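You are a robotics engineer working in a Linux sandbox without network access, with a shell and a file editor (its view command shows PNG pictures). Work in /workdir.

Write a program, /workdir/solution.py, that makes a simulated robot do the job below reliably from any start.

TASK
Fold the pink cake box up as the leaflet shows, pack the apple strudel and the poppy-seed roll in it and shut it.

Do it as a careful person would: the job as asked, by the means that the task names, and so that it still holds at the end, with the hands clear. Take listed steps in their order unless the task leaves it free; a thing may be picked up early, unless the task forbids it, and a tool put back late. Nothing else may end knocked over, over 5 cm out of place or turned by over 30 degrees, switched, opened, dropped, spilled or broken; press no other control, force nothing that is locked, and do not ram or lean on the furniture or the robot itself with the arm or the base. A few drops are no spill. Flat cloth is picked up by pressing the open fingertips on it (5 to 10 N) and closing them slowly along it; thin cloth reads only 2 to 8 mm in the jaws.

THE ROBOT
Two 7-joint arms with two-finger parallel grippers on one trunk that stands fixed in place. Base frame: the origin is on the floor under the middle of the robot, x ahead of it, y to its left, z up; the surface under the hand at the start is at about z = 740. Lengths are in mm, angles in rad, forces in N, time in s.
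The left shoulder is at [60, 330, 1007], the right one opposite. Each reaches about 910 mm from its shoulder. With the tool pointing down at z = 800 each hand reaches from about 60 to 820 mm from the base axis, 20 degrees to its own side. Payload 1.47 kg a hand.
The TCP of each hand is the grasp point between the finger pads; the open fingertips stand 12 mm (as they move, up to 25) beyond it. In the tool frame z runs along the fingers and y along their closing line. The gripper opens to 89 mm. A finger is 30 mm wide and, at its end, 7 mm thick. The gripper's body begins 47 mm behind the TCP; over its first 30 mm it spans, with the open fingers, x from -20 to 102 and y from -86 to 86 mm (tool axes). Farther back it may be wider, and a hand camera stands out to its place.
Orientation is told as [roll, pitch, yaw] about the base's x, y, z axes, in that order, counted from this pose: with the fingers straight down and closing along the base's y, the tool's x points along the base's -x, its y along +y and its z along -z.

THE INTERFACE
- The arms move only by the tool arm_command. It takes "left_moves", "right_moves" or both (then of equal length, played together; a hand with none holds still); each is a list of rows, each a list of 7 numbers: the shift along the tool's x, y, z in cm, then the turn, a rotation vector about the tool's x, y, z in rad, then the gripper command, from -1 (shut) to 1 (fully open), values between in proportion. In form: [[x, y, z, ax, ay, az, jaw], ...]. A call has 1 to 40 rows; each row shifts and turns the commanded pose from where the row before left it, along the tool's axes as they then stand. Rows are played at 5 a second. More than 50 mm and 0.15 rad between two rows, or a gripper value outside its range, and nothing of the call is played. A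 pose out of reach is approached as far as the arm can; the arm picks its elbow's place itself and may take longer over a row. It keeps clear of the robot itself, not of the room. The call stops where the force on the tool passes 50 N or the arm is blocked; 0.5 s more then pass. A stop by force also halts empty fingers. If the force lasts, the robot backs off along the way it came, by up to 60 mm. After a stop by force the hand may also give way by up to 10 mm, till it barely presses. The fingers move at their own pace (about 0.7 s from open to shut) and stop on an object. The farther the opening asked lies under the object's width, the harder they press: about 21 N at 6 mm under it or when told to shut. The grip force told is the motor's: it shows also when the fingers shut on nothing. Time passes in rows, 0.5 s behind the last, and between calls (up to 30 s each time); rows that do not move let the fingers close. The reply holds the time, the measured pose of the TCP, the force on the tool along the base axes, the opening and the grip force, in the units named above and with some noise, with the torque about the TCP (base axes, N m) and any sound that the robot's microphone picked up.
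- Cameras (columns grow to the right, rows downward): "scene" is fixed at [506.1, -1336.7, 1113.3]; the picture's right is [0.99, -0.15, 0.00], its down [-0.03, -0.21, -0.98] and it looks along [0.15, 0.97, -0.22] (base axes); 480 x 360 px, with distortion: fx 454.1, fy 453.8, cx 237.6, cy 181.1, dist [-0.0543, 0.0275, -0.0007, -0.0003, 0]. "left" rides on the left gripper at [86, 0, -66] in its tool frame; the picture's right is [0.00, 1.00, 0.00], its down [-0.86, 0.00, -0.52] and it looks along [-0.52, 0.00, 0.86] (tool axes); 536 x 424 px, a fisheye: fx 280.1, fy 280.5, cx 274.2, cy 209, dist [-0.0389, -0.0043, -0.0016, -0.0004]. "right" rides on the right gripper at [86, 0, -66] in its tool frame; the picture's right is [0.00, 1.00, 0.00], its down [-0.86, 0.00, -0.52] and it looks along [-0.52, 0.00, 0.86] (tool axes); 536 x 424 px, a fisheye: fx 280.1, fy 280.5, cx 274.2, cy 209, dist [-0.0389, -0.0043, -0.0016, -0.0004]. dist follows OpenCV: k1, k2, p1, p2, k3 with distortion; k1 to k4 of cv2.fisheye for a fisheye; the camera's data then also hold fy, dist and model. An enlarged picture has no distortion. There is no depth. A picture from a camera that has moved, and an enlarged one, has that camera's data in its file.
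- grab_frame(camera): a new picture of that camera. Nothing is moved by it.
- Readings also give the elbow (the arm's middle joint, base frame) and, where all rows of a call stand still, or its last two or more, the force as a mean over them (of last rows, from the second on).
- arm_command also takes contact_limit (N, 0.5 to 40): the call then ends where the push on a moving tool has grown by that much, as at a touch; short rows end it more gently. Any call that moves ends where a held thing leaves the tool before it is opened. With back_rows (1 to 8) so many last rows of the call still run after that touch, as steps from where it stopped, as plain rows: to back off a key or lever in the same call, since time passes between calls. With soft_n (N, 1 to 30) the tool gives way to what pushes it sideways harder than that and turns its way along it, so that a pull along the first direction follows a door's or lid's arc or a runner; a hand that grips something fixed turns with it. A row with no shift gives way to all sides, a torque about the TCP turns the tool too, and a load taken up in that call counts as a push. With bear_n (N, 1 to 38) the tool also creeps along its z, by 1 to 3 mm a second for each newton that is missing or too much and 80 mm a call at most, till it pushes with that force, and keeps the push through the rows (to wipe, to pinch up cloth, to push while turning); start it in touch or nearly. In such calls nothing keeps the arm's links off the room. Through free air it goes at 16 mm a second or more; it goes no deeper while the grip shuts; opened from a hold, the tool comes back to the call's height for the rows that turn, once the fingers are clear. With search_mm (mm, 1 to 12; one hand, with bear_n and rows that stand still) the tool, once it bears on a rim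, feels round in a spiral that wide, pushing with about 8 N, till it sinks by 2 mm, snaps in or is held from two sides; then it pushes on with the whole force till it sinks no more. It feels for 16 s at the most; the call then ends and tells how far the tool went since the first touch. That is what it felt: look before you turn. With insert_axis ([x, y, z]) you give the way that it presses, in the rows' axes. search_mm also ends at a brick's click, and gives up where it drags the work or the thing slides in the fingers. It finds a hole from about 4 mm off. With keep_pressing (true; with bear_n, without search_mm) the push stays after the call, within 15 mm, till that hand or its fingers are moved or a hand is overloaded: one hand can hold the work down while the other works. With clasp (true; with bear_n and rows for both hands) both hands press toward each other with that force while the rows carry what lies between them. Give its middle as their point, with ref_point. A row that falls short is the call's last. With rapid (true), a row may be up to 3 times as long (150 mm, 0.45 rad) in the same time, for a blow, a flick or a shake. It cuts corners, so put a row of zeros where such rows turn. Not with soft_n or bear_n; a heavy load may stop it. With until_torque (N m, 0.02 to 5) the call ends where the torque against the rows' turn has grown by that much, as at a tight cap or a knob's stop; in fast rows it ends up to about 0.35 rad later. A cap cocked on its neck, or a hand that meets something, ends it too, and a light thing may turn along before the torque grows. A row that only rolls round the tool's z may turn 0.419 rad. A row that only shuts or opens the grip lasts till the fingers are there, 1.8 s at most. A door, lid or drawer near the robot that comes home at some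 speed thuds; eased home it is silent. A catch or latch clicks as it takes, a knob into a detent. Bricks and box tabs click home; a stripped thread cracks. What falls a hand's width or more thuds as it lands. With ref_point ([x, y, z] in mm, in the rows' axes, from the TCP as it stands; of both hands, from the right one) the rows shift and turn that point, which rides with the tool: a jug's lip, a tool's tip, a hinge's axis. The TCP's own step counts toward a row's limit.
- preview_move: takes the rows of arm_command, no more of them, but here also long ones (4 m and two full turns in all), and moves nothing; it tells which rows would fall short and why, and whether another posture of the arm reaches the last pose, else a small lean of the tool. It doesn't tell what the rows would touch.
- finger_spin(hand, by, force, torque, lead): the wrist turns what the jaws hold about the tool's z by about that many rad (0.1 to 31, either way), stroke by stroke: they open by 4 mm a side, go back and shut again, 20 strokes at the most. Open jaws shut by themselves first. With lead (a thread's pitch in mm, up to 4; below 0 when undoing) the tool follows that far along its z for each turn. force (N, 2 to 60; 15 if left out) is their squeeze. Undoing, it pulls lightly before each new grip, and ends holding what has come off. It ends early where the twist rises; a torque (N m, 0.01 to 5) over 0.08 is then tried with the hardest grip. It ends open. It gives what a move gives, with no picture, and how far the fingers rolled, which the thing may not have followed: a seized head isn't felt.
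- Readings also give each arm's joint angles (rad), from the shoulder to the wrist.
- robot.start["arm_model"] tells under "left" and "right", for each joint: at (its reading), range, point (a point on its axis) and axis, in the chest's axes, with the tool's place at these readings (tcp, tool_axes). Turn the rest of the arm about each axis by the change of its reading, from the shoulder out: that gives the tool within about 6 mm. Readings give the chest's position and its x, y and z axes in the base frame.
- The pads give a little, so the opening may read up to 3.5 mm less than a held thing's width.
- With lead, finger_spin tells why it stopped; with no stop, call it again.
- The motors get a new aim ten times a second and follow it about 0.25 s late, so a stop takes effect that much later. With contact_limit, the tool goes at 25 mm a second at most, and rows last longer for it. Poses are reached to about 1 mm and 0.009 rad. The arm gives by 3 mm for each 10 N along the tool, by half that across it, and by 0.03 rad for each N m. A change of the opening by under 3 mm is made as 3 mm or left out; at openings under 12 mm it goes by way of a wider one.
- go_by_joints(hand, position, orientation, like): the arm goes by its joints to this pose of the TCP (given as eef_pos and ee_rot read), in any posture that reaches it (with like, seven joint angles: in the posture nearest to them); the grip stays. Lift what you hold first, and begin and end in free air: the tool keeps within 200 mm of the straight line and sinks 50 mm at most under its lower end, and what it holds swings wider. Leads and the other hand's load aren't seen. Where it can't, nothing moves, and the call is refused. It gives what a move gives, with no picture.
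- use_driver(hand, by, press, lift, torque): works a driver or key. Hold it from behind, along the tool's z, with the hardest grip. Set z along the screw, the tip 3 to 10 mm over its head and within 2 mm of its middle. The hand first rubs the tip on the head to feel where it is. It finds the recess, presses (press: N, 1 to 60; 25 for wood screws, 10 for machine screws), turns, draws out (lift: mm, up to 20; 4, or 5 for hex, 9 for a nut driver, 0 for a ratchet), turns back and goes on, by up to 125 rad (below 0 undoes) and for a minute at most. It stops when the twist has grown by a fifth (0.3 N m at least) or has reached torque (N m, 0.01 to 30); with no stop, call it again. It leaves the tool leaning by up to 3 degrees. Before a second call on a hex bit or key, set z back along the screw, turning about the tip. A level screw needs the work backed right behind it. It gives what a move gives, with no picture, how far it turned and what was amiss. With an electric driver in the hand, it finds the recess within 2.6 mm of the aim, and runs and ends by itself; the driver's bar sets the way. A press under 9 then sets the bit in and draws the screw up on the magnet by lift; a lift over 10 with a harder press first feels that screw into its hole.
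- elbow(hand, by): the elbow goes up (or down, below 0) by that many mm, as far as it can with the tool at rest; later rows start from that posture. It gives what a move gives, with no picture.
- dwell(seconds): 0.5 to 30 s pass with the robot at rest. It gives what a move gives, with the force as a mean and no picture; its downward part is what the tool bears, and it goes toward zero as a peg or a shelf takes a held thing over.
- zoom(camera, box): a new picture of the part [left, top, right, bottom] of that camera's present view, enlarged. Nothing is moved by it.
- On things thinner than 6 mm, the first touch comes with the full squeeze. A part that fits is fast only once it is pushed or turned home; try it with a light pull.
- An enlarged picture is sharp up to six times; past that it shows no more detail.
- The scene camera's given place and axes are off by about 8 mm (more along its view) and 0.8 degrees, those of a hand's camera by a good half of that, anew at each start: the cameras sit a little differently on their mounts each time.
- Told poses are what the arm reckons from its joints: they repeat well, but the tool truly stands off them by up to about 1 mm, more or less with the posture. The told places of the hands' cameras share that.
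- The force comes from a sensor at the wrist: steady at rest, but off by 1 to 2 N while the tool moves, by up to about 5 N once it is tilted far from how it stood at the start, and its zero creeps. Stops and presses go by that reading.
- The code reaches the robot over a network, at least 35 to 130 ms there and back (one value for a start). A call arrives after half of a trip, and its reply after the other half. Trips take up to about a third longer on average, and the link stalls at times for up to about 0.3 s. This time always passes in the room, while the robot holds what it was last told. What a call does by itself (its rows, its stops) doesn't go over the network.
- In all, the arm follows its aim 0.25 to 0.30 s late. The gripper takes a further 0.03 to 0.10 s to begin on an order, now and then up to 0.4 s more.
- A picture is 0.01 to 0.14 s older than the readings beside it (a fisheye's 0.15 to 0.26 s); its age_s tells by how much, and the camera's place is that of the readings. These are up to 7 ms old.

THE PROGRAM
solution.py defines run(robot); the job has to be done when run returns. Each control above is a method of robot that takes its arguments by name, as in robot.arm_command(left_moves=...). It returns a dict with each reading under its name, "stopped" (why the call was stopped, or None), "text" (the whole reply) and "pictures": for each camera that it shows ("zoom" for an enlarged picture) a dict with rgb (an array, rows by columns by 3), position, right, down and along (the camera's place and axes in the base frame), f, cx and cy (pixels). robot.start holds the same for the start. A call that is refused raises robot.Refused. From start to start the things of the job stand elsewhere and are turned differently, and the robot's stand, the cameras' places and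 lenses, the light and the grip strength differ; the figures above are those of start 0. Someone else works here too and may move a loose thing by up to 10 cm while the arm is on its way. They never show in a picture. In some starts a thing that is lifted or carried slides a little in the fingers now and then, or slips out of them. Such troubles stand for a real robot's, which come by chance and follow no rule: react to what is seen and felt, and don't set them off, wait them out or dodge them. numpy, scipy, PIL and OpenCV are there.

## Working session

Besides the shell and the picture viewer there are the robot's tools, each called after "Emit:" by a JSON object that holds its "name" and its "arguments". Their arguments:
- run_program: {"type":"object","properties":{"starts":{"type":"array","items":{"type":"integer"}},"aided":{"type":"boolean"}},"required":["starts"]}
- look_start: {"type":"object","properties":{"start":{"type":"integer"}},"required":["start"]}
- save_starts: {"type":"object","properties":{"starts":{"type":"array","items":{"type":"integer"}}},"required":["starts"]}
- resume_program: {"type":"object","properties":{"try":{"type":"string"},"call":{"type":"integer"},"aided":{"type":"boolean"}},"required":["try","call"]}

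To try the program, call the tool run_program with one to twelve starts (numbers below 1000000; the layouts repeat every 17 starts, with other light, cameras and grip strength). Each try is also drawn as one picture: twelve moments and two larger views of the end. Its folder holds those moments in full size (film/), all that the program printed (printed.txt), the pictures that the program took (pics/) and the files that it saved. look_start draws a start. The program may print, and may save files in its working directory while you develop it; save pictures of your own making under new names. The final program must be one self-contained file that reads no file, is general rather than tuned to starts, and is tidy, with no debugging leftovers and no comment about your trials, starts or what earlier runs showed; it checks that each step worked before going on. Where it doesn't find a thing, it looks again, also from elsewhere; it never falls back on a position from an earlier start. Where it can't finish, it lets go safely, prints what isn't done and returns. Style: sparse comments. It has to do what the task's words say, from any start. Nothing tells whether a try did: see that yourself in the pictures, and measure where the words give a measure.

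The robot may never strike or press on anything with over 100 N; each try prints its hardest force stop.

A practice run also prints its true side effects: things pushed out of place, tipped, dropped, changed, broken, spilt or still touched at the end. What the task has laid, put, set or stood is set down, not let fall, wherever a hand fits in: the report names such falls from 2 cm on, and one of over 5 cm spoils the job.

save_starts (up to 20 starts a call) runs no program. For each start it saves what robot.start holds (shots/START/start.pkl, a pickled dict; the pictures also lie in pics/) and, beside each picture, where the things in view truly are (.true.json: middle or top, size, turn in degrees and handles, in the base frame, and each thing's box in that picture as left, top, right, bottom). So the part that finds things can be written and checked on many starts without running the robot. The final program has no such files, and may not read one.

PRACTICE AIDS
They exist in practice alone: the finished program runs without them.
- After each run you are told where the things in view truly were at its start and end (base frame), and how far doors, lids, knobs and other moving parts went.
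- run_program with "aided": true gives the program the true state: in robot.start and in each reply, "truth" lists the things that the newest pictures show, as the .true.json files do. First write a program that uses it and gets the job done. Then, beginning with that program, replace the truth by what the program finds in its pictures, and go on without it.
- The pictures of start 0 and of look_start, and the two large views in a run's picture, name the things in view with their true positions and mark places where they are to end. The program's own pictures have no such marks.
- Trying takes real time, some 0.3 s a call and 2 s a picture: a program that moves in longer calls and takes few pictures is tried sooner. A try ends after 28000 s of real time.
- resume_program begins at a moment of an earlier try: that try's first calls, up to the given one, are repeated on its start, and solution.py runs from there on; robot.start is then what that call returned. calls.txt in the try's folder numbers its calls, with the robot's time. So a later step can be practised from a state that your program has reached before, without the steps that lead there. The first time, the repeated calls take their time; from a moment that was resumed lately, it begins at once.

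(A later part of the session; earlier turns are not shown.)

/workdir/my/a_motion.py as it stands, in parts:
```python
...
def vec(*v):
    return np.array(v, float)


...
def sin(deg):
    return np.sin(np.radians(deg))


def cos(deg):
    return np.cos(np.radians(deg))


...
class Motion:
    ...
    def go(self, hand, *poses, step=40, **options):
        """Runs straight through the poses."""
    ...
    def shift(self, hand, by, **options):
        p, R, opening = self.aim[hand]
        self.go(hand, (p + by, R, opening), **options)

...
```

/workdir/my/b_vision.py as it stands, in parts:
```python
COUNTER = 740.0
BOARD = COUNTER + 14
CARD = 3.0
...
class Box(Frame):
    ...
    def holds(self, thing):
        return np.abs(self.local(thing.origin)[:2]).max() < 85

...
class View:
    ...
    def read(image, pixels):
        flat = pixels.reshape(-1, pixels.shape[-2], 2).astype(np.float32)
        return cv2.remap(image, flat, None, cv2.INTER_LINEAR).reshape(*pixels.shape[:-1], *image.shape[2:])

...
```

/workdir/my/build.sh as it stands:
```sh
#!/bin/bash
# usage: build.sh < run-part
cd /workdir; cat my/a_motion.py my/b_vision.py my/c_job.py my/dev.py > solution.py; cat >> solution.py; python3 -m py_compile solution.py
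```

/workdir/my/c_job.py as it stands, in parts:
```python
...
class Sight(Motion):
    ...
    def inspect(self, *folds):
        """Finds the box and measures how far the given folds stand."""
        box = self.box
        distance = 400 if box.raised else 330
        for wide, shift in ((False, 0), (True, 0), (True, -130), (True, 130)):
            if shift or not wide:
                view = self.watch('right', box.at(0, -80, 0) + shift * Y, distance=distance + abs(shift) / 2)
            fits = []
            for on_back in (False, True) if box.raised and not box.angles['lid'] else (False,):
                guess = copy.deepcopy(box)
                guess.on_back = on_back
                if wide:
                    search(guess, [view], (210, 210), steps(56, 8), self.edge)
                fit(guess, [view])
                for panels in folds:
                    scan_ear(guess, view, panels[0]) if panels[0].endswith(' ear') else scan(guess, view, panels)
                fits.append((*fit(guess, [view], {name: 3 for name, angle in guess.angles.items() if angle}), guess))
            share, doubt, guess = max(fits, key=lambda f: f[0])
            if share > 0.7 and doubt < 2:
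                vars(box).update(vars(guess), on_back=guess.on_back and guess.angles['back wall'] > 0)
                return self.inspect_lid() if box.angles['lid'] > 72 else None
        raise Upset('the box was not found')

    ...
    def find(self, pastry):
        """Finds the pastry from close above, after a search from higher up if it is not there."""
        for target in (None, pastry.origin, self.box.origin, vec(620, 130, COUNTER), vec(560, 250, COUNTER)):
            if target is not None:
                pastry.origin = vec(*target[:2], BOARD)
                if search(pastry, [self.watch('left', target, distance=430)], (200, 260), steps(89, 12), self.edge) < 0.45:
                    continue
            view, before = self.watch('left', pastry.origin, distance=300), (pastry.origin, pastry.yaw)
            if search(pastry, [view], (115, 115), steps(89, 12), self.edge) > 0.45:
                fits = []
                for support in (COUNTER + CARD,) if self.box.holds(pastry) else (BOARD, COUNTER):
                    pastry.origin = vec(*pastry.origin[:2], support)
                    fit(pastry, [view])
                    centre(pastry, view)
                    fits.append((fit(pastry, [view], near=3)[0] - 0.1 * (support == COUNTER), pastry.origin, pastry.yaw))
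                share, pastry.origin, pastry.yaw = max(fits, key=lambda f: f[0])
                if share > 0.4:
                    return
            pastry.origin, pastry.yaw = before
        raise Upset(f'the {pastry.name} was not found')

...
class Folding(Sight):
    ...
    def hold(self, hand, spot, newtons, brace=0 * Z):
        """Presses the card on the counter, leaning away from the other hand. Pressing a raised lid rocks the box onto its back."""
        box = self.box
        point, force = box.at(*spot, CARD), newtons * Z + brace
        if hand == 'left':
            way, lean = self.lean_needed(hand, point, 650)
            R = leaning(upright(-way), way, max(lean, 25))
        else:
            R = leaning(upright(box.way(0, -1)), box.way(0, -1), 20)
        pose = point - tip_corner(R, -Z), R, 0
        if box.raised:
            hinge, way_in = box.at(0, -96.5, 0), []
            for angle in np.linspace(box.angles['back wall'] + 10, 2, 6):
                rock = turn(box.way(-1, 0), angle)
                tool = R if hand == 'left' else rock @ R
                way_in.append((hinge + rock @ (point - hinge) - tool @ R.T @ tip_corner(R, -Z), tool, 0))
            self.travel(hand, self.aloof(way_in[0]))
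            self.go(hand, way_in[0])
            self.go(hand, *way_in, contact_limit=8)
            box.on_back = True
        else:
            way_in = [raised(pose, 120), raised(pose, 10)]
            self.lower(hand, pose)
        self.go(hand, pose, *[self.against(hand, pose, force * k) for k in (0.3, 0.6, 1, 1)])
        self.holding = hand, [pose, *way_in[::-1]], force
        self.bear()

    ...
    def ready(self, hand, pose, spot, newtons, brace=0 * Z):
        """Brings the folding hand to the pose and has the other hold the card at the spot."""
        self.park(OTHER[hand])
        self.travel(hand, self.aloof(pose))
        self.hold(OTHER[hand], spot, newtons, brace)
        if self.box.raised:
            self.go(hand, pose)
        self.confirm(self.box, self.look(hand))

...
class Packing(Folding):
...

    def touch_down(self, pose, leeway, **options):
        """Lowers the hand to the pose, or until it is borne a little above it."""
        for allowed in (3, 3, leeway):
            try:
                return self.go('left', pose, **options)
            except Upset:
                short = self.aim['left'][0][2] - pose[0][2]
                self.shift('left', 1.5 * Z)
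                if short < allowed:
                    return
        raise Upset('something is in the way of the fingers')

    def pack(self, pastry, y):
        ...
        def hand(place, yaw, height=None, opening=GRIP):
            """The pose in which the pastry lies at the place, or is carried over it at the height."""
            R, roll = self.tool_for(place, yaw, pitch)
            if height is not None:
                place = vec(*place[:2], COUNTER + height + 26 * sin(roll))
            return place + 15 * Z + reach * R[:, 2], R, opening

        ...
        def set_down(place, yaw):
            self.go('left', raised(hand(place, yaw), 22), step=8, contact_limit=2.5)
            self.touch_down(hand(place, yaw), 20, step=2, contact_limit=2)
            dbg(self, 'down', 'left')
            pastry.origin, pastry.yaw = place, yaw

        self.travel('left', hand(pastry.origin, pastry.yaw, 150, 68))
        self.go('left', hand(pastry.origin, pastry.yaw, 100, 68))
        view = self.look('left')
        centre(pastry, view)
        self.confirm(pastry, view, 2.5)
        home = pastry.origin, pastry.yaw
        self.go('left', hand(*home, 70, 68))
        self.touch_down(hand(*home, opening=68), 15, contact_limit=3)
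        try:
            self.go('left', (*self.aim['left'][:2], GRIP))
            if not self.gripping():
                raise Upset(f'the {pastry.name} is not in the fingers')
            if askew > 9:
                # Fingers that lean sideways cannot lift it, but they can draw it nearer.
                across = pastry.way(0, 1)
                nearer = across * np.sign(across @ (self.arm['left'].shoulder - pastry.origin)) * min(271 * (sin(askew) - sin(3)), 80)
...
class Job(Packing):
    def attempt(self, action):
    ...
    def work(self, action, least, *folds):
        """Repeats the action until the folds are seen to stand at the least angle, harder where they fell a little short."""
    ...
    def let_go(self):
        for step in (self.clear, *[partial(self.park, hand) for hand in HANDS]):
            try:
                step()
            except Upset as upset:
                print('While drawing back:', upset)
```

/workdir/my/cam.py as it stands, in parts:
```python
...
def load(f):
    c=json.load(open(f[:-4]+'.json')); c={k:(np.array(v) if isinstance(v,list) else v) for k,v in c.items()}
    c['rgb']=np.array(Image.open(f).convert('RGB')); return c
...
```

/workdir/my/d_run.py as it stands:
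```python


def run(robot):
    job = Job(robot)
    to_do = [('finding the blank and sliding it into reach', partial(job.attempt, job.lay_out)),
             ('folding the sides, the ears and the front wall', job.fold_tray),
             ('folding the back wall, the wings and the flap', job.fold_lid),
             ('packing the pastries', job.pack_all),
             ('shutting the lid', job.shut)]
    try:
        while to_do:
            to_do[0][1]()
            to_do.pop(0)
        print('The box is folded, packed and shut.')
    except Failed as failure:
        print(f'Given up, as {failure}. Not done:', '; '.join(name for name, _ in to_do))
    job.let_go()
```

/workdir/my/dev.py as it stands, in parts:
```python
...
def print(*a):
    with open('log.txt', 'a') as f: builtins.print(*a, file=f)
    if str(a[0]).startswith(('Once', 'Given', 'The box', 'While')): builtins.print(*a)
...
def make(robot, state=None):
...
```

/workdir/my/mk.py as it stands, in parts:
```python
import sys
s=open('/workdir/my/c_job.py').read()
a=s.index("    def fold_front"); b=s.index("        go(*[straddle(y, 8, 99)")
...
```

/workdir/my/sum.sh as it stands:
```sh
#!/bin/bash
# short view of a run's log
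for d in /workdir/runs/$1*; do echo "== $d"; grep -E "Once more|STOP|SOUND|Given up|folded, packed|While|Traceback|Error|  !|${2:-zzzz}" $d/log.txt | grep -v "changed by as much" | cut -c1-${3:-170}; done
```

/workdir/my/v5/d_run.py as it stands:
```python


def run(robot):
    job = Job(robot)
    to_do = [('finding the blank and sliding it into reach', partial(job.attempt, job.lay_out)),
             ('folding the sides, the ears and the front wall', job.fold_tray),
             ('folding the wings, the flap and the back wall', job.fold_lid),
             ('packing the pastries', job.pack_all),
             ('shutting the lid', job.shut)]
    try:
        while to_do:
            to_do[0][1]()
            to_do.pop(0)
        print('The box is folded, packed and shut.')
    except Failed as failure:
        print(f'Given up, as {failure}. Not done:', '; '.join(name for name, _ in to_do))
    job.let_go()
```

```bash
cd /workdir; my/sum.sh 087 'swung|back p|rocked|pinched p.*z=|lid up' 190 | grep -v "click"
```

```text
== /workdir/runs/087_start0
  STOP stopped in row 8 (left hand): the held thing left the tool; the commanded pose is now the measured one
415 swung p=[  -0.9 -120.1  218.3] e=[ 1.6 -0.4  5.6] F=[ 1.9 -2.3  4.5] w=0.0 Rbear=90 bwall=90 Lbear=90 |512 -222 0 z=838.0 tilt=91
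417 back p=[ -0.4  43.1 206.5] e=[-0.4  0.2 -0.8] F=[ 0.4 -2.3 -1. ] w=0.0 Rbear=85 bwall=33 Lbear=86 |512 -141 0 z=795.0 tilt=33
757 lid up p=[  -0.9 -139.5   90.9] e=[-0.9 -0.1 -0.2] F=[ 0.4 -2.4  0.6] w=0.0 lid=3 Rbear=89 bwall=77 Lbear=89 |513 -123 -1
The box is folded, packed and shut.
== /workdir/runs/087_start1
421 swung p=[  -2.4 -119.3  218.5] e=[-0.   0.5  5.7] F=[-0.3 -0.1  4.4] w=0.0 Rbear=90 bwall=90 Lbear=90 |516 -220 2 z=838.0 tilt=90
424 back p=[  0.8  43.3 207.9] e=[0.7 0.5 0.6] F=[ 0.1 -0.3 -0.2] w=0.0 Rbear=86 bwall=34 Lbear=85 |514 -139 2 z=795.0 tilt=34
751 lid up p=[   0.4 -139.6   90.8] e=[ 0.4 -0.2 -0.3] F=[ 0.1 -1.4 -0.2] w=0.0 Rbear=89 lid=4 bwall=77 Lbear=89 |513 -122 2
The box is folded, packed and shut.
== /workdir/runs/087_start2
416 swung p=[  -2.7 -120.2  218.7] e=[-0.4 -0.6  6.3] F=[ 0.3 -0.2  6.6] w=0.0 Rbear=90 innerwall=86 bwall=90 Lbear=90 |539 -227 1 z=838.0 tilt=90
419 back p=[ -0.7  42.6 206.2] e=[-0.8 -0.2 -1.1] F=[-0.1  0.   0.1] w=0.0 Rbear=86 bwall=34 Lbear=86 |538 -146 1 z=795.0 tilt=33
745 lid up p=[   0.7 -140.4   92. ] e=[ 0.7 -1.   0.9] F=[-0.2 -0.2 -0.4] w=0.0 Rbear=89 lid=3 bwall=76 Lbear=89 |538 -129 1
The box is folded, packed and shut.
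== /workdir/runs/087_start3
  STOP stopped in row 8 (left hand): the held thing left the tool; the commanded pose is now the measured one
438 swung p=[  -1.2 -120.1  217.7] e=[ 1.1 -0.5  5.1] F=[2.  0.2 5.5] w=0.0 bwall=90 Rbear=90 Lbear=90 |516 -224 0 z=838.0 tilt=91
440 back p=[ -0.5  43.3 206.6] e=[-0.6  0.4 -0.7] F=[0.3 0.2 0. ] w=0.0 bwall=33 fwall=89 Rbear=85 Lbear=85 |517 -142 0 z=794.0 tilt=33
763 lid up p=[  -0.5 -139.2   91.1] e=[-0.5  0.2 -0. ] F=[ 0.8 -0.6  0.6] w=0.0 lid=4 bwall=77 Rbear=89 Lbear=89 |517 -126 0
The box is folded, packed and shut.
== /workdir/runs/087_start4
  STOP stopped in row 6 (left hand): the held thing left the tool; the commanded pose is now the measured one
  STOP stopped in row 8 (left hand): the held thing left the tool; the commanded pose is now the measured one
497 swung p=[  -1.3 -119.   218.9] e=[1.  0.6 6.5] F=[1.  0.4 6.5] w=0.0 Lbear=90 bwall=90 Rbear=90 |535 -225 -1 z=838.0 tilt=91
500 back p=[  0.8  43.2 207.3] e=[0.7 0.3 0. ] F=[0.2 0.3 0.6] w=0.0 Lbear=85 bwall=33 Rbear=86 |536 -143 -1 z=795.0 tilt=33
828 lid up p=[   0.3 -139.8   91.3] e=[ 0.3 -0.5  0.2] F=[-0.3 -0.8  0.4] w=0.0 lid=4 Lbear=89 bwall=76 Rbear=89 |537 -126 -1
The box is folded, packed and shut.
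== /workdir/runs/087_start5
480 swung p=[  -0.3 -118.6  219.1] e=[2.2 1.1 6.3] F=[1.9 0.7 5.1] w=0.0 Rbear=90 bwall=90 Lbear=90 |507 -219 2 z=838.0 tilt=91
483 back p=[  0.4  42.8 207.6] e=[ 0.4 -0.   0.3] F=[ 0.   0.  -0.2] w=0.0 Rbear=85 bwall=33 innerwall=86 Lbear=85 |504 -137 2 z=795.0 tilt=33
  STOP stopped in row 1 (left hand): the held thing left the tool; the commanded pose is now the measured one
821 lid up p=[   0.6 -138.7   91.5] e=[0.6 0.7 0.4] F=[ 1.5 -2.2 -0.2] w=0.0 Rbear=89 bwall=77 lid=4 walltop=93 Lbear=89 |505 -121 2
The box is folded, packed and shut.
== /workdir/runs/087_start6
436 swung p=[  -2.5 -119.6  219. ] e=[-0.1  0.2  6.3] F=[ 1.  -0.8  5.5] w=0.0 Rbear=90 bwall=90 Lbear=90 |513 -223 0 z=838.0 tilt=90
439 back p=[  0.1  42.8 207.1] e=[ 0.1 -0.  -0.2] F=[ 0.8 -0.2  0. ] w=0.0 innerwall=86 Rbear=86 bwall=34 Lbear=87 |512 -142 0 z=795.0 tilt=34
  STOP stopped in row 3 (left hand): the held thing left the tool; the commanded pose is now the measured one
  STOP stopped in row 11 (left hand): the held thing left the tool; the commanded pose is now the measured one
823 lid up p=[  -0.  -139.8   91.2] e=[-0.  -0.4  0.1] F=[-0.1 -1.6  0.3] w=0.0 lid=4 Rbear=89 bwall=77 Lbear=89 |513 -125 0
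The box is folded, packed and shut.
== /workdir/runs/087_start7
440 swung p=[  -1.2 -119.7  218.2] e=[ 1.4 -0.3  6.1] F=[1.7 1.2 6.7] w=0.0 Rbear=90 bwall=90 Lbear=90 |563 -223 1 z=838.0 tilt=91
442 back p=[ -0.3  41.8 206.6] e=[-0.2 -1.1 -0.7] F=[0.7 1.2 0.7] w=0.0 fwall=89 Rbear=86 bwall=34 Lbear=86 |562 -142 1 z=795.0 tilt=34
779 lid up p=[   0.  -138.7   90.6] e=[ 0.   0.7 -0.5] F=[-0.3 -1.4  0.1] w=0.0 Rbear=89 bwall=77 lid=4 Lbear=89 |563 -124 0
The box is folded, packed and shut.
```

```bash
cd /workdir; cat > my/t17.py <<'EOF'
import glob,pickle,numpy as np,sys
for d in sorted(glob.glob('runs/0[78]*')):
    fs=sorted(glob.glob(d+'/v*.pkl'))
    if len(fs)<20: continue
    last={}; out=[]
    for f in fs:
        v=pickle.load(open(f,'rb'))
        for n in ('apple strudel','poppy-seed roll','cooling board','pink cake box','cake box leaflet'):
            t=v['truth'].get(n)
            if not t: continue
            c=np.array(t.get('centre',t.get('middle',[0,0,0])),float)
            if n in last and np.linalg.norm((c-last[n])[:2])>20:
                if not(n=='pink cake box' and 'place' in v['who']) and 'pack' not in v['who']:
                    out.append(f"{f[-8:-4]} {n} {np.round(c-last[n])} {v['who']}")
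            last[n]=c
    print(d,len(fs),out)
EOF
python3 my/t17.py 2>&1 | cut -c1-260
```

```text
runs/070_start4 60 []
runs/070_start6 51 []
runs/072_start1 49 []
runs/072_start3 38 ['v024 pink cake box [-137.  548.  214.] fold_tray_inspect']
runs/072_start4 65 []
runs/072_start5 52 []
runs/077_start10 48 []
runs/077_start11 51 []
runs/077_start12 51 []
runs/077_start13 51 []
runs/077_start16 47 []
runs/077_start2 48 []
runs/077_start7 51 []
runs/077_start9 48 []
runs/086_start9 24 []
runs/087_start0 48 []
runs/087_start1 49 []
runs/087_start2 49 []
runs/087_start3 50 []
runs/087_start4 53 []
runs/087_start5 52 []
runs/087_start6 52 []
runs/087_start7 50 []
```

View /workdir/runs/087_start5/film.png

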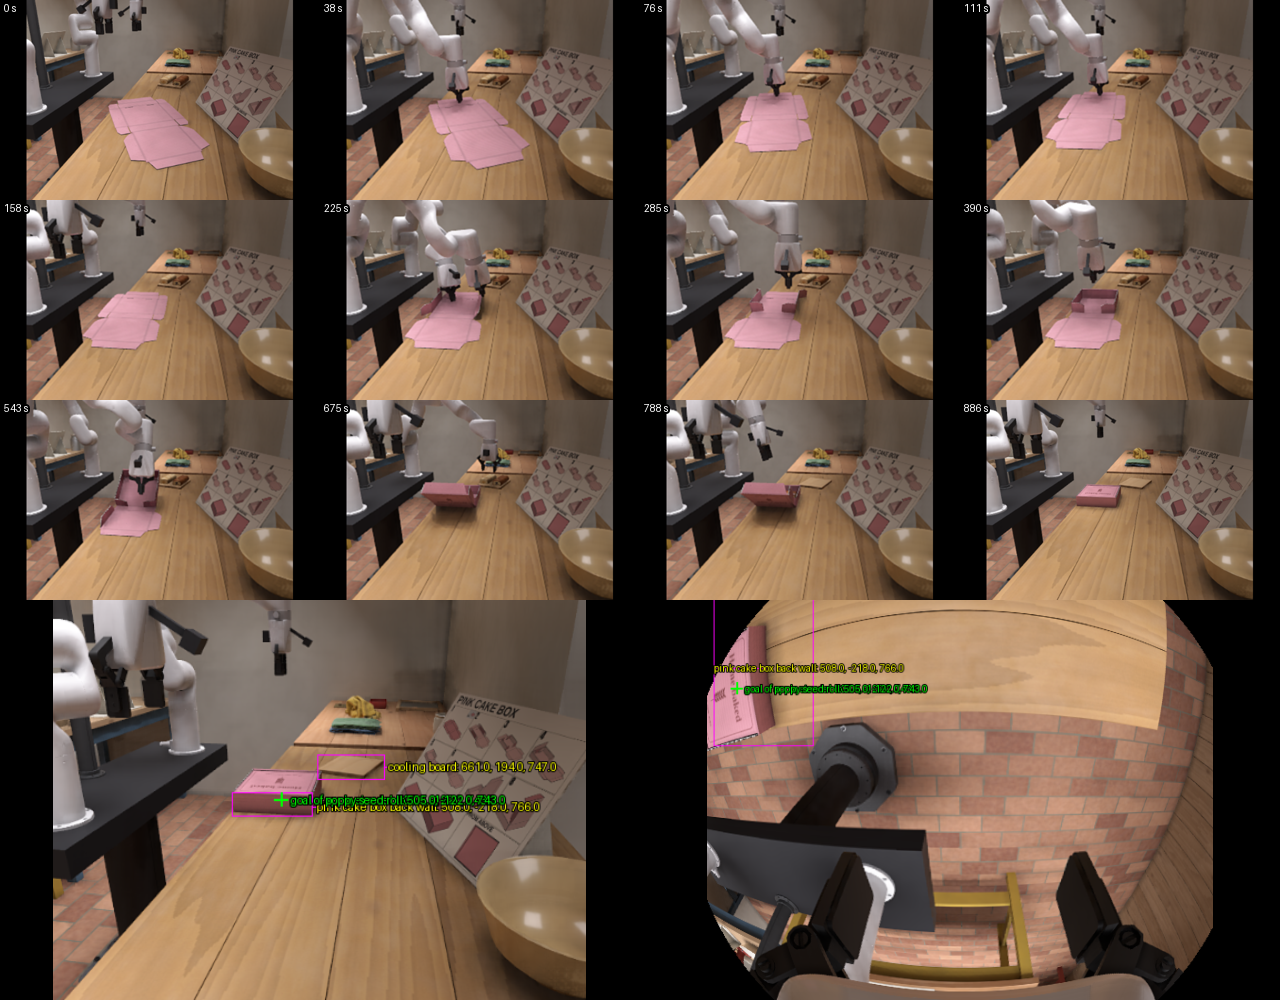

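```bash
cd /workdir; awk '$1+0>640 || f{f=1; print}' runs/087_start5/log.txt | cut -c1-170 | head -50; python3 - <<'EOF'
import glob,pickle
for f in sorted(glob.glob('/workdir/runs/087_start5/v*.pkl')):
    v=pickle.load(open(f,'rb')); T=v['truth']
    print(f[-8:-4],round(v['time']),v['who'][-28:],[T[n]['centre'] for n in('cooling board','apple strudel','poppy-seed roll') if n in T]) if v['time']>600 or v['time']<30 else 0
EOF
```

```text
701 in hand  -1.0 lidflap=78 |505 -121 2
    v40 pink  share=0.90 doubt=1.0 err=[-0.  -2.1 -0.4]
708 down p=[ -0.1 -41.7  29.2] e=[-0.1  0.3 -0.1] F=[ 0.2 -0.1 -1.6] w=45.2  |505 -121 2
    v41 pink  share=0.98 doubt=1.1 err=[ 0.3  0.4 -0.1] inner wall=90/86 near back ear=79/85 far back ear=79/85
    v41 pink  share=0.29 doubt=3.9 err=[15.6  3.7 -8.8] inner wall=90/86 near back ear=79/85 far back ear=79/85
    v42 apple share=0.88 doubt=1.7 err=[1.1 0.1 0. ] -1
    v42 apple share=0.87 doubt=1.6 err=[1.1 0.1 0. ] -1
    v43 pink  share=1.00 doubt=1.1 err=[ 0.3  0.5 -0.2] inner wall=90/86 near back ear=79/85 far back ear=79/85
    v43 pink  share=0.35 doubt=3.5 err=[-13.9   0.2   8.3] inner wall=90/86 near back ear=79/85 far back ear=79/85
    v44 poppy share=0.88 doubt=1.8 err=[0.7 0.3 0. ] -0
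    v44 poppy share=0.89 doubt=1.7 err=[ 0.6 -0.1  0. ] -0
    v44 poppy share=0.48 doubt=2.0 err=[  0.7   3.9 -14. ] -0
    v44 poppy share=0.50 doubt=1.9 err=[  0.8   4.4 -14. ] -0
    v45 poppy share=0.71 doubt=1.1 err=[ 0.7 -0.7  0. ] -0
   grip 46.8 2.2 [0.2 0.1 1.3]
766 in hand  -1.0  |505 -121 2
    v46 pink  share=0.75 doubt=0.9 err=[-0.3 -0.8 -0.4]
772 down p=[-0.  32.1 29.9] e=[-0.   0.1  0.6] F=[-0.2  0.  -1. ] w=46.8  |505 -121 2
    v47 pink  share=0.98 doubt=1.1 err=[ 0.2  0.6 -0.2] inner wall=90/86 near back ear=79/85 far back ear=79/85
    v47 pink  share=0.28 doubt=3.3 err=[15.5  2.8 -8.8] inner wall=90/86 near back ear=79/85 far back ear=79/85
    v48 poppy share=0.97 doubt=1.4 err=[0.1 0.3 0. ] -0
    v48 poppy share=0.97 doubt=1.4 err=[0.1 0.3 0. ] -0
    v49 pink  share=1.00 doubt=1.1 err=[ 0.2  0.7 -0.2] inner wall=90/86 near back ear=79/85 far back ear=79/85
    v49 pink  share=0.35 doubt=3.5 err=[-14.1  -2.6   8.4] inner wall=90/86 near back ear=79/85 far back ear=79/85
    v50 pink  share=0.89 doubt=0.7 err=[-0.6 -1.2 -0.8]
821 lid up p=[   0.6 -138.7   91.5] e=[0.6 0.7 0.4] F=[ 1.5 -2.2 -0.2] w=0.0 Rbear=89 bwall=77 lid=4 walltop=93 Lbear=89 |505 -121 2
823 wall up p=[  0.2 -82.3  95.7] e=[ 0.2 -1.9  0.9] F=[ 0.7 -3.9  0.9] w=0.0 bwall=91 lid=50 |506 -117 2
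825 lid down p=[ -0.1 -74.2  90.9] e=[-0.1 -1.4  1.3] F=[ 0.6 -3.   1.4] w=0.0 lid=62 |506 -117 2
831 forked p=[  0.1  87.3 122.5] e=[ 0.1  0.4 -0. ] F=[-0.1 -0.3  0.2] w=35.6 lid=71 |506 -117 2
834 backed p=[   0.2 -123.7   57.1] e=[ 0.2 -0.5 -0. ] F=[ 1.  -0.7 -0.2] w=0.0  |506 -117 2
837 bent p=[  0.3  73.7 111.2] e=[ 0.3  1.5 -0.5] F=[-0.3  2.1  0.6] w=35.9 bwall=86 lid=77 lidflap=101 |505 -120 2
838 tucked p=[ 0.2 80.9 85.8] e=[ 0.2  1.4 -0.3] F=[-0.4  1.9  0.5] w=35.9 lid=84 |505 -121 2
841 free p=[-0.2 95.1 83.8] e=[-0.2 -0.6 -0.2] F=[0.1 0.3 0.1] w=35.6 bwall=89 lid=87 lidflap=92 |505 -121 2
863 pressed p=[-0.7 96.4 64.7] e=[ 0.1 -1.2  1.9] F=[-0.4  0.1  3.1] w=35.9 lid=93 lidflap=87 |505 -121 2
865 released p=[-0.4 94.5 85.5] e=[-0.4 -0.   0.2] F=[-0.1  0.2 -0.2] w=35.6 bwall=87 |505 -121 2
866 unbacked p=[  -0.6 -137.9   57.5] e=[-0.6  0.3  0.4] F=[ 1.  -0.9 -0.3] w=0.0  |505 -121 2
    v51 pink  share=1.00 doubt=1.5 err=[ 0.9 -1.1 -0.4] flap=78/86 near back ear=80/89 far back ear=80/89
    v51 pink  share=0.43 doubt=3.1 err=[ 0.4 -1.2 -0.4] back wall=0/87 lid=0/93 flap=78/86 near back ear=79/89 far back ear=79/89
    v52 pink  share=0.97 doubt=1.1 err=[ 1.1  0.9 -0.6] lid=89/93 near back ear=80/89 far back ear=80/89
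The box is folded, packed and shut.
v001 8 lay_out_survey [[653.0, 196.0, 747.0], [613.0, 208.0, 769.0], [693.0, 184.0, 769.0]]
v002 13 lay_out_survey [[653.0, 196.0, 747.0], [613.0, 208.0, 769.0], [693.0, 184.0, 769.0]]
v003 18 lay_out_calibrate [[653.0, 196.0, 747.0], [613.0, 208.0, 769.0], [693.0, 184.0, 769.0]]
v004 22 lay_out_calibrate [[653.0, 196.0, 747.0], [613.0, 208.0, 769.0], [693.0, 184.0, 769.0]]
v005 27 lay_out_calibrate [[653.0, 196.0, 747.0], [613.0, 208.0, 769.0], [693.0, 184.0, 769.0]]
v034 602 fold_lid_inspect [[653.0, 196.0, 747.0], [613.0, 208.0, 769.0], [693.0, 184.0, 769.0]]
v035 621 fold_lid_fold_flap [[653.0, 196.0, 747.0], [613.0, 208.0, 769.0], [693.0, 184.0, 769.0]]
v036 656 fold_lid_inspect [[653.0, 196.0, 747.0], [613.0, 208.0, 769.0], [693.0, 184.0, 769.0]]
v037 660 pack_all_pack_inspect [[653.0, 196.0, 747.0], [613.0, 208.0, 769.0], [693.0, 184.0, 769.0]]
v038 667 pack_all_pack_find [[653.0, 196.0, 747.0], [613.0, 208.0, 769.0], [693.0, 184.0, 769.0]]
v039 674 pack_all_pack_pack [[653.0, 196.0, 747.0], [613.0, 208.0, 769.0], [693.0, 184.0, 769.0]]
v040 701 pack_all_pack_pack [[661.0, 194.0, 747.0], [507.0, -162.0, 821.0], [700.0, 182.0, 769.0]]
v041 718 pack_all_pack_inspect [[661.0, 194.0, 747.0], [507.0, -165.0, 758.0], [700.0, 182.0, 769.0]]
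v042 728 pack_all_pack_find [[661.0, 194.0, 747.0], [507.0, -165.0, 758.0], [700.0, 182.0, 769.0]]
v043 734 pack_all_pack_inspect [[661.0, 194.0, 747.0], [507.0, -165.0, 758.0], [700.0, 182.0, 769.0]]
v044 742 pack_all_pack_find [[661.0, 194.0, 747.0], [507.0, -165.0, 758.0], [700.0, 182.0, 769.0]]
v045 748 pack_all_pack_pack [[661.0, 194.0, 747.0], [507.0, -165.0, 758.0], [700.0, 182.0, 769.0]]
v046 766 pack_all_pack_pack [[661.0, 194.0, 747.0], [507.0, -165.0, 758.0], [505.0, -88.0, 818.0]]
v047 783 pack_all_pack_inspect [[661.0, 194.0, 747.0], [507.0, -165.0, 758.0], [504.0, -90.0, 758.0]]
v048 790 pack_all_pack_find [[661.0, 194.0, 747.0], [507.0, -165.0, 758.0], [504.0, -90.0, 758.0]]
v049 796 shut_inspect [[661.0, 194.0, 747.0], [507.0, -165.0, 758.0], [504.0, -90.0, 758.0]]
v050 811 shut_shut_lid_lower_lid [[661.0, 194.0, 747.0], [507.0, -165.0, 758.0], [504.0, -90.0, 758.0]]
v051 878 shut_inspect [[661.0, 194.0, 747.0], [508.0, -166.0, 758.0], [505.0, -90.0, 758.0]]
v052 882 shut_inspect_inspect_lid [[661.0, 194.0, 747.0], [508.0, -166.0, 758.0], [505.0, -90.0, 758.0]]
```

```bash
cd /workdir; grep -n -B12 -A2 "^701 in hand" runs/087_start5/log.txt | cut -c1-170; awk '$2>668 && $2<703' runs/087_start5/calls.txt; grep -h "grip " runs/087*/log.txt | awk '{print}' | head -40
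```

```text
93-    v37 pink  share=0.36 doubt=3.5 err=[-13.9  -1.7   8.3] inner wall=90/86 near back ear=79/85 far back ear=78/85
94-    v38 apple share=0.75 doubt=1.6 err=[-0.5  0.2  0. ] -0
95-    v38 apple share=0.75 doubt=1.5 err=[-0.5  0.2  0. ] -0
96-    v38 apple share=0.85 doubt=1.6 err=[ -0.9  -4.  -14. ] -1
97-    v38 apple share=0.85 doubt=1.5 err=[ -0.8  -3.5 -14. ] -1
98-    v39 apple share=0.56 doubt=1.5 err=[  1.9  -1.  -14. ] -1
99-  STOP stopped in row 2 (left hand): the force on the tool changed by as much as was asked; the commanded pose now lies on the row's line, as far along as the tool got
100-  STOP stopped in row 1 (left hand): the force on the tool changed by as much as was asked; the commanded pose now lies on the row's line, as far along as the tool go
101-  STOP stopped in row 1 (left hand): the force on the tool changed by as much as was asked; the commanded pose now lies on the row's line, as far along as the tool go
102-  STOP stopped in row 1 (left hand): the held thing left the tool; the commanded pose is now the measured one
103-   grip 45.5 3.0 [-0.2 -0.2  0.2]
104-   grip 45.5 3.2 [0.1 0.3 4. ]
105:701 in hand  -1.0 lidflap=78 |505 -121 2
106-    v40 pink  share=0.90 doubt=1.0 err=[-0.  -2.1 -0.4]
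107-708 down p=[ -0.1 -41.7  29.2] e=[-0.1  0.3 -0.1] F=[ 0.2 -0.1 -1.6] w=45.2  |505 -121 2
346 670.1 s go_by_joints
347 671.5 s arm_command
348 672.5 s arm_command
349 673.6 s dwell
350 673.6 s grab_frame
351 674.7 s arm_command
352 678.3 s arm_command
353 679.1 s arm_command
354 680.1 s arm_command
355 680.9 s arm_command
356 682.0 s arm_command
357 682.8 s arm_command
358 684.9 s arm_command
359 685.9 s dwell
360 687.0 s dwell
361 688.1 s dwell
362 689.1 s dwell
363 689.9 s arm_command
364 691.0 s dwell
365 692.1 s dwell
366 693.2 s dwell
367 694.2 s dwell
368 695.9 s arm_command
369 700.3 s arm_command
370 701.3 s dwell
371 701.4 s grab_frame
372 702.5 s arm_command
   grip 47.2 2.3 [-0.4  0.   1.4]
   grip 47.2 2.6 [-0.2  0.1  1.5]
   grip 46.9 2.1 [-0.1  0.1  1.9]
   grip 46.2 2.7 [ 0.  -0.2  1.2]
   grip 46.8 2.4 [-0.2  0.3  2.3]
   grip 46.8 2.4 [0.2 0.4 2.7]
   grip 46.8 2.6 [0.4 0.7 2.4]
   grip 46.8 2.1 [0.5 0.1 2.1]
   grip 46.7 2.5 [0.6 0.2 1.8]
   grip 46.4 2.8 [0.6 0.7 2.4]
   grip 45.5 3.0 [-0.2 -0.2  0.2]
   grip 45.5 3.2 [0.1 0.3 4. ]
   grip 46.8 2.2 [0.2 0.1 1.3]
   grip 46.8 2.6 [0.8 0.1 2.2]
   grip 46.8 3.7 [0.1 0.4 2.3]
   grip 46.8 3.5 [0.3 0.2 1.5]
   grip 46.8 2.7 [0.4 0.1 1.9]
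   grip 46.4 1.9 [-0.2  0.3 -0.4]
   grip 46.8 2.9 [ 0.2 -0.7  2.2]
   grip 46.4 2.5 [ 0.2  0.7 -0.2]
```

```bash
cd /workdir; mkdir -p my/v6; cp my/a_motion.py my/b_vision.py my/c_job.py my/d_run.py my/v6/; python3 - <<'EOF'
s=open('/workdir/my/c_job.py').read()
def rep(a,b):
    global s
    assert s.count(a)==1,(a,s.count(a))
    s=s.replace(a,b)
rep('''        for target in (None, pastry.origin, self.box.origin,''','''        last = pastry.origin
        for target in (None, last, self.box.origin,''')
rep('''                fits = []
                for support in (COUNTER + CARD,) if self.box.holds(pastry) else (BOARD, COUNTER):
''','''                fits, stayed = [], last[2] == BOARD and np.linalg.norm(pastry.origin - last) < 25
                for support in (COUNTER + CARD,) if self.box.holds(pastry) else (BOARD,) if stayed else (BOARD, COUNTER):
''')
rep("[0] - 0.1 * (support == COUNTER), pastry.origin","[0], pastry.origin")
rep('''    def touch_down(self, pose, leeway, **options):
        """Lowers the hand to the pose, or until it is borne a little above it."""''','''    def touch_down(self, pose, leeway, ease, **options):
        """Lowers the hand to the pose, or until it is borne a little above it; then it eases off."""''')
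rep("self.shift('left', 1.5 * Z)","self.shift('left', ease * Z)")
rep("self.touch_down(hand(place, yaw), 20, step=2","self.touch_down(hand(place, yaw), 20, 1.5, step=2")
rep("self.touch_down(hand(*home, opening=68), 15, contact_limit=3)","self.touch_down(hand(*home, opening=68), 15, 8, contact_limit=3)")
rep('''            self.go(hand, way_in[0])
            self.go(hand, *way_in, contact_limit=8)''','''            self.go(hand, *way_in, contact_limit=8)''')
rep('''        if self.box.raised:
            self.go(hand, pose)
        self.confirm''','''        if self.box.raised:
            self.go(hand, pose, contact_limit=8)
        self.confirm''')
open('/workdir/my/c_job.py','w').write(s)
EOF
ls runs/087_start0/*.state | xargs -n1 basename | tr '\n' ' '; (python3 my/state.py 087_start0 429; cat <<'EOF'
def run(robot):
    job=make(robot,STATE)
    try:
        job.attempt(job.stand)
        print('stood', job.box.on_back)
        job.work(job.fold_near_wing, 86, ['near wing'])
        job.attempt(job.stand)
        job.work(job.fold_far_wing, 86, ['far wing'])
        job.attempt(job.stand)
        job.work(job.fold_flap, 62, ['flap'])
        job.attempt(job.stand)
        job.pastries[0].origin[2]=COUNTER
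    except Failed as f: print('Given up', f)
    job.let_go()
EOF
) | my/build.sh
```

```text
t00049.6.state t00069.1.state t00089.6.state t00113.0.state t00158.5.state t00203.2.state t00243.8.state t00289.4.state t00349.3.state t00368.1.state t00386.1.state t00427.7.state t00484.6.state t00541.8.state t00594.6.state t00597.9.state t00650.4.state t00666.3.state t00716.2.state t00731.8.state t00817.5.state /workdir/runs/087_start0/t00427.7.state ['223 427.8 s grab_frame\n']
```

Emit:
{"name": "resume_program", "arguments": {"try": "087_start0", "call": 223, "aided": true}}

```text
start 0: the program ran to its end; ended at 651 s after 91 calls; force stops 0; side effects: none; picture: runs/088_start0/film.png
truly, at the start (base frame, mm): pink cake box middle [607.0, -113.0, 741.0], turned 175.0 degrees; apple strudel middle [800.0, 210.0, 769.0], turned -145.0 degrees; pink cake box inside top [607.0, -115.0, 743.0], turned 175.0 degrees; poppy-seed roll middle [731.0, 162.0, 769.0], turned -145.0 degrees; pink cake box right front ear middle [502.0, 18.0, 741.0], turned to -0.0 degrees (shut 90.0, open 0.0); pink cake box right back ear middle [482.0, -223.0, 741.0], turned to 0.0 degrees (shut 90.0, open 0.0); pink cake box right side middle [492.0, -104.0, 741.0], turned to 0.0 degrees (shut 90.0, open 0.0); pink cake box inner wall middle [622.0, 61.0, 741.0], turned to 0.0 degrees (shut 90.0, open 0.0); pink cake box right lid wing middle [481.0, -343.0, 741.0], turned to 0.0 degrees (shut 90.0, open 0.0); pink cake box wall top middle [619.0, 34.0, 741.0], turned to -0.0 degrees (shut 90.0, open 0.0); pink cake box front wall middle [617.0, 7.0, 741.0], turned to -0.0 degrees (shut 90.0, open 0.0); pink cake box back wall middle [597.0, -234.0, 741.0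], turned to -0.0 degrees (shut 90.0, open 0.0); pink cake box lid middle [587.0, -349.0, 741.0], turned to 0.0 degrees (shut 90.0, open 0.0); cooling board middle [765.0, 186.0, 747.0], turned -145.0 degrees; pink cake box left back ear middle [712.0, -243.0, 741.0], turned to 0.0 degrees (shut 90.0, open 0.0); pink cake box lid flap middle [578.0, -459.0, 741.0], turned to 0.0 degrees (shut 90.0, open 0.0)
truly, at the end (base frame, mm): pink cake box middle [516.0, -125.0, 741.0], turned 179.0 degrees; apple strudel middle [800.0, 210.0, 769.0], turned -145.0 degrees; pink cake box inside top [516.0, -127.0, 743.0], turned 179.0 degrees; poppy-seed roll middle [731.0, 162.0, 769.0], turned -145.0 degrees; pink cake box lid flap middle [511.0, -423.0, 865.0], turned to 78.2 degrees (shut 90.0, open 0.0); pink cake box right lid wing middle [426.0, -340.0, 823.0], turned to 91.4 degrees (shut 90.0, open 0.0); pink cake box lid middle [512.0, -346.0, 805.0], turned to -1.4 degrees (shut 90.0, open 0.0); pink cake box left lid wing middle [599.0, -342.0, 823.0], turned to 90.5 degrees (shut 90.0, open 0.0); pink cake box right back ear middle [450.0, -220.0, 766.0], turned to 84.0 degrees (shut 90.0, open 0.0); pink cake box back wall middle [514.0, -243.0, 753.0], turned to 27.9 degrees (shut 90.0, open 0.0)
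truly, parts that move: pink cake box right front ear turns from 90 (shut) to 0 (open) degrees: -0 at the start, -68.3 to 163.4 on the way, 89.6 at the end; pink cake box right back ear turns from 90 (shut) to 0 (open) degrees: 0 at the start, -68.3 to 163.5 on the way, 84 at the end; pink cake box right side turns from 90 (shut) to 0 (open) degrees: 0 at the start, -0.1 to 157.7 on the way, 89.7 at the end; pink cake box inner wall turns from 90 (shut) to 0 (open) degrees: 0 at the start, 0 to 109.8 on the way, 85.5 at the end; pink cake box right lid wing turns from 90 (shut) to 0 (open) degrees: 0 at the start, -0.2 to 156.6 on the way, 91.4 at the end; pink cake box wall top turns from 90 (shut) to 0 (open) degrees: -0 at the start, -0 to 97.4 on the way, 93.6 at the end; pink cake box front wall turns from 90 (shut) to 0 (open) degrees: -0 at the start, -0.1 to 90.9 on the way, 89.4 at the end; pink cake box back wall turns from 90 (shut) to 0 (open) degrees: -0 at the start, -0.1 to 90.5 on the way, 27.9 at the end
```

```bash
cd /workdir; cut -c1-170 runs/088_start0/log.txt | sed 's/inner wall=[0-9\/]* //; s/\(near\|far\) \(front\|back\) ear=[0-9\/]*//g'
```

```text
    v1 pink  share=0.92 doubt=0.9 err=[ 3.2  1.9 -0.7] inner wall=90/85
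442 pinched p=[-91.3 -17.8 103.4] e=[ 0.2  0.7 -0.2] F=[-0.3 -0.5  0. ] w=2.7 walltop=94 Rfear=90 innerwall=85 fwall=89 Rside=90 Lfear=90 Lside=90 Rbear=85 Lbear=86 bwall
444 rocked p=[-91.1  24.4  46.4] e=[0.4 0.5 0.1] F=[ 0.8 -2.7 -1.4] w=2.7 bwall=31 |515 -125 -1 z=744.0 tilt=0
    v2 pink  share=1.00 doubt=1.0 err=[1.2 2.3 0.1] inner wall=90/85
    v2 pink  share=0.28 doubt=3.7 err=[-14.6   2.    9.7] inner wall=90/85
stood False
480 hold p=[  39.  -226.5   30.4] e=[11.3 -1.8 17.2] F=[ 5.9 -1.  25.5] w=0.0 bwall=29 |515 -138 -1 z=789.0 tilt=29
    v3 pink  share=1.00 doubt=1.0 err=[ 0.4  0.5 -0.2] inner wall=90/85
490 catch p=[-129.2 -202.9   26.1] e=[-16.7  -3.9  -1.8] F=[-15.5  -0.4   1.4] w=0.0 -0.5  |515 -138 -1 z=789.0 tilt=29
493 pried p=[-107.7 -202.7   61.5] e=[-9.6 -4.3  6.7] F=[-10.1  -0.3   8.6] w=0.0 4.5 Rlidwing=63 |515 -138 -1 z=789.0 tilt=29
504 over p=[ -58.6 -204.5   43.9] e=[-1.9 -2.2  3.9] F=[-0.6 -5.4  1.9] w=0.0 Rlidwing=157 |515 -138 -1 z=789.0 tilt=29
    v4 pink  share=0.99 doubt=1.0 err=[1.1 2.2 0. ] inner wall=90/85
    v4 pink  share=0.26 doubt=3.9 err=[-8.2 -1.1  6. ] back wall=24/29 near side=94/90 near wing=15/91
542 hold p=[ -26.8 -187.4   30.5] e=[-0.5 -7.9 26.4] F=[-7.8  0.9 25.1] w=0.0 Rlidwing=91 |515 -138 -1 z=788.0 tilt=29
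    v5 pink  share=1.07 doubt=1.0 err=[1.7 1.2 0.2] inner wall=90/85
553 catch p=[ 124.8 -201.8   27.9] e=[ 7.9 -0.4  6.8] F=[12.  -0.1  4.5] w=0.0 3.0  |515 -138 -1 z=789.0 tilt=29
554 catch p=[ 124.  -201.8   27.8] e=[10.6 -1.8  7.1] F=[18.1 -1.5  1.1] w=0.0 -3.1  |515 -138 -1 z=789.0 tilt=29
555 catch p=[ 124.4 -201.8   27.7] e=[ 8.8 -1.8  7. ] F=[14.6 -1.3  3.1] w=0.0 0.4  |515 -138 -1 z=789.0 tilt=29
558 pried p=[ 106.6 -201.8   59.1] e=[ 9.5 -2.1  9.7] F=[12.6 -1.7  8.4] w=0.0 4.2 Llidwing=55 |515 -138 -1 z=789.0 tilt=29
569 over p=[  55.6 -251.2   43.1] e=[ 3.1 -0.   4. ] F=[4.2 0.2 5.2] w=0.0 Llidwing=155 |515 -138 -1 z=789.0 tilt=29
    v6 pink  share=1.00 doubt=1.1 err=[0.8 2.5 0. ] inner wall=90/86
    v6 pink  share=0.32 doubt=4.1 err=[10.8  0.1 -6.4] far side=95/90 far wing=33/91
607 hold p=[ -27.9 -188.3   30.5] e=[ 6.2 -2.9 24.3] F=[-0.6  5.8 24. ] w=0.0 Llidwing=91 |516 -137 -1 z=786.0 tilt=28
    v7 pink  share=1.03 doubt=1.1 err=[ 0.7 -0.6  0.2] inner wall=90/86
616 catch p=[ -17.8 -369.8   28.1] e=[ 0.9 -9.5  4.6] F=[ -0.6 -13.9   5.4] w=0.0 1.1  |516 -137 -1 z=786.0 tilt=28
619 pried p=[ -17.8 -349.1   60.6] e=[ 2.4 -8.3  7.9] F=[ -0.7 -12.5  11.2] w=0.0 4.2 lidflap=59 |516 -137 -1 z=786.0 tilt=28
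630 over p=[ -18.2 -306.7   53.6] e=[ 0.3 -1.4  0.8] F=[ 0.8 -3.8  0.5] w=0.0 lidflap=135 |515 -137 -1 z=786.0 tilt=28
    v8 pink  share=0.99 doubt=1.1 err=[0.6 1.3 0.1] inner wall=90/86
    v8 pink  share=0.36 doubt=3.6 err=[-10.3   0.8   7. ] flap=33/78
```

View /workdir/runs/088_start0/film.png

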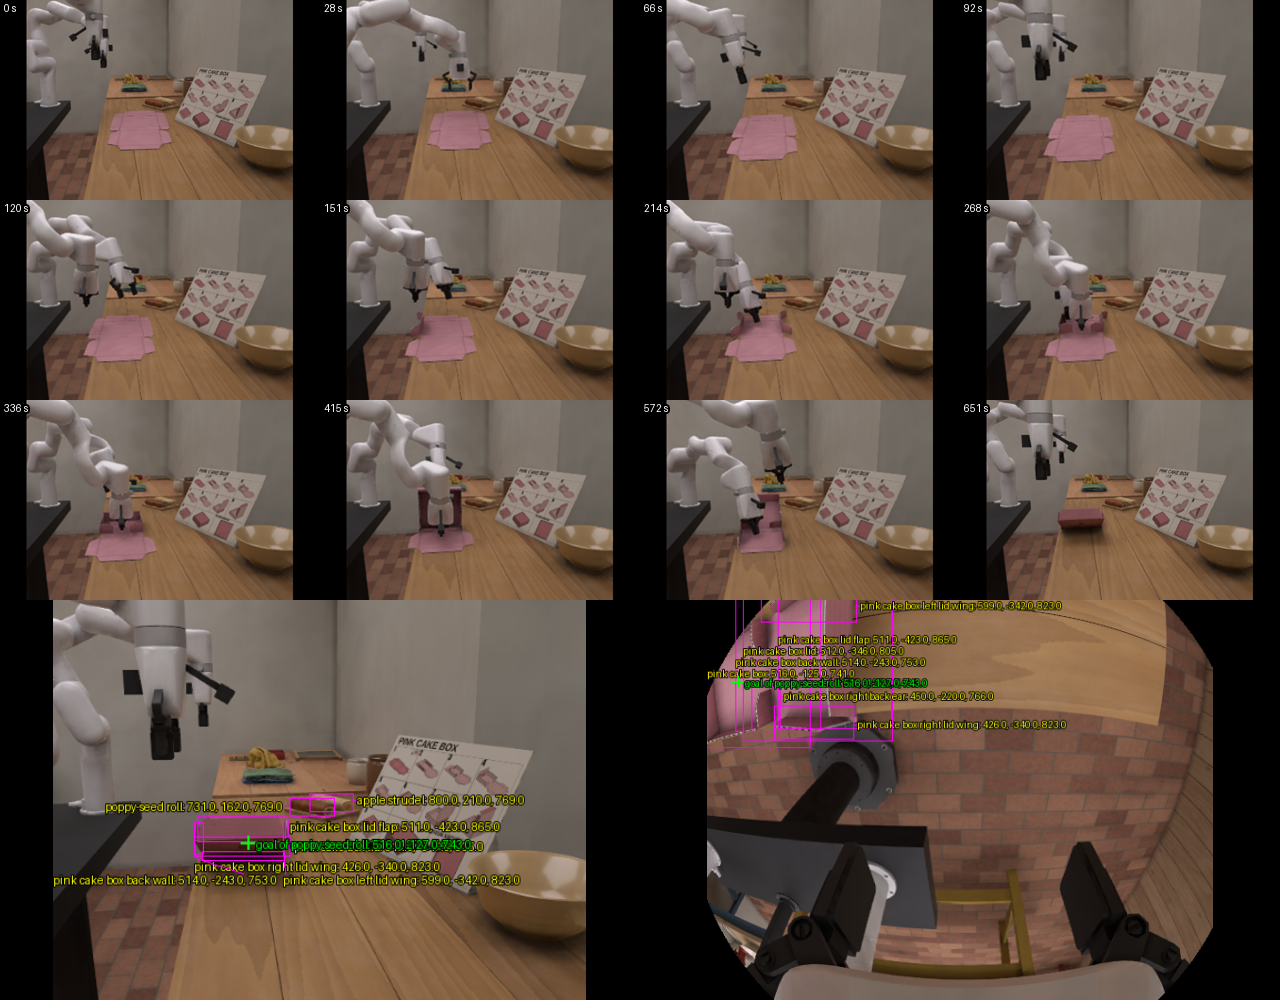

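```bash
cd /workdir; cat > my/t17.py <<'EOF'
import glob,pickle,numpy as np,sys
for d in sorted(glob.glob('runs/0[5678]*')):
    fs=sorted(glob.glob(d+'/v*.pkl'))
    last={}; out=[]
    for f in fs:
        v=pickle.load(open(f,'rb'))
        for n in ('apple strudel','poppy-seed roll','cooling board'):
            t=v['truth'].get(n)
            if not t: continue
            c=np.array(t['centre'],float)
            if n in last and np.linalg.norm((c-last[n])[:2])>6 and last[n][2]<775 and c[2]<775:
                out.append(f"{f[-8:-4]} {n[:5]} {np.round(c-last[n])} {v['who'][-12:]}")
            last[n]=c
    if out: print(d,len(fs),out)
EOF
python3 my/t17.py 2>&1 | cut -c1-300
cat > my/shove.py <<'EOF'
def shoved(job, names, seed):
    rng = np.random.default_rng(seed)
    def shove(thing):
        a, d = rng.uniform(0, 360), rng.uniform(25, 100)
        thing.origin = thing.origin + d * vec(cos(a), sin(a), 0); thing.yaw += rng.uniform(-8, 8)
        print('Once more: -- SHOVED', thing.name, round(d * cos(a)), round(d * sin(a)))
    def wrap(name):
        action, seen = getattr(job, name), set()
        def wrapped(*a):
            key = a[0].name if name == 'pack' else a[0] if isinstance(a[0], str) else 0
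            if key not in seen:
                seen.add(key); print('Once more: -- in', name, key)
                if name == 'pack' and len(seen) == 1:
                    confirm = job.confirm
                    def late(thing, *b):
                        confirm(thing, *b); del job.confirm; shove(thing)
                    job.confirm = late
                else: shove(job.box)
            return action(*a)
        setattr(job, name, wrapped)
    for name in names: wrap(name)
EOF
(cat my/shove.py; sed "s/    job = Job(robot)/    job = Job(robot); shoved(job, ('fold_side','fold_ears','fold_front','fold_back_wall','fold_near_wing','fold_far_wing','fold_flap','pack','shut_lid'), int(abs(robot.start['left_eef_pos'][0])*10))/" my/d_run.py) | my/build.sh
```

```text
runs/070_start6 51 ['v043 apple [4. 6. 0.] pack_inspect', 'v046 apple [7. 7. 0.] pack_inspect']
runs/071_start6 15 ['v006 apple [-72.   1.   0.] pack_inspect']
runs/087_start5 52 ['v040 poppy [ 7. -2.  0.] ll_pack_pack', 'v040 cooli [ 8. -2.  0.] ll_pack_pack']
runs/087_start6 52 ['v043 apple [-73.   0.   0.] pack_inspect']
```

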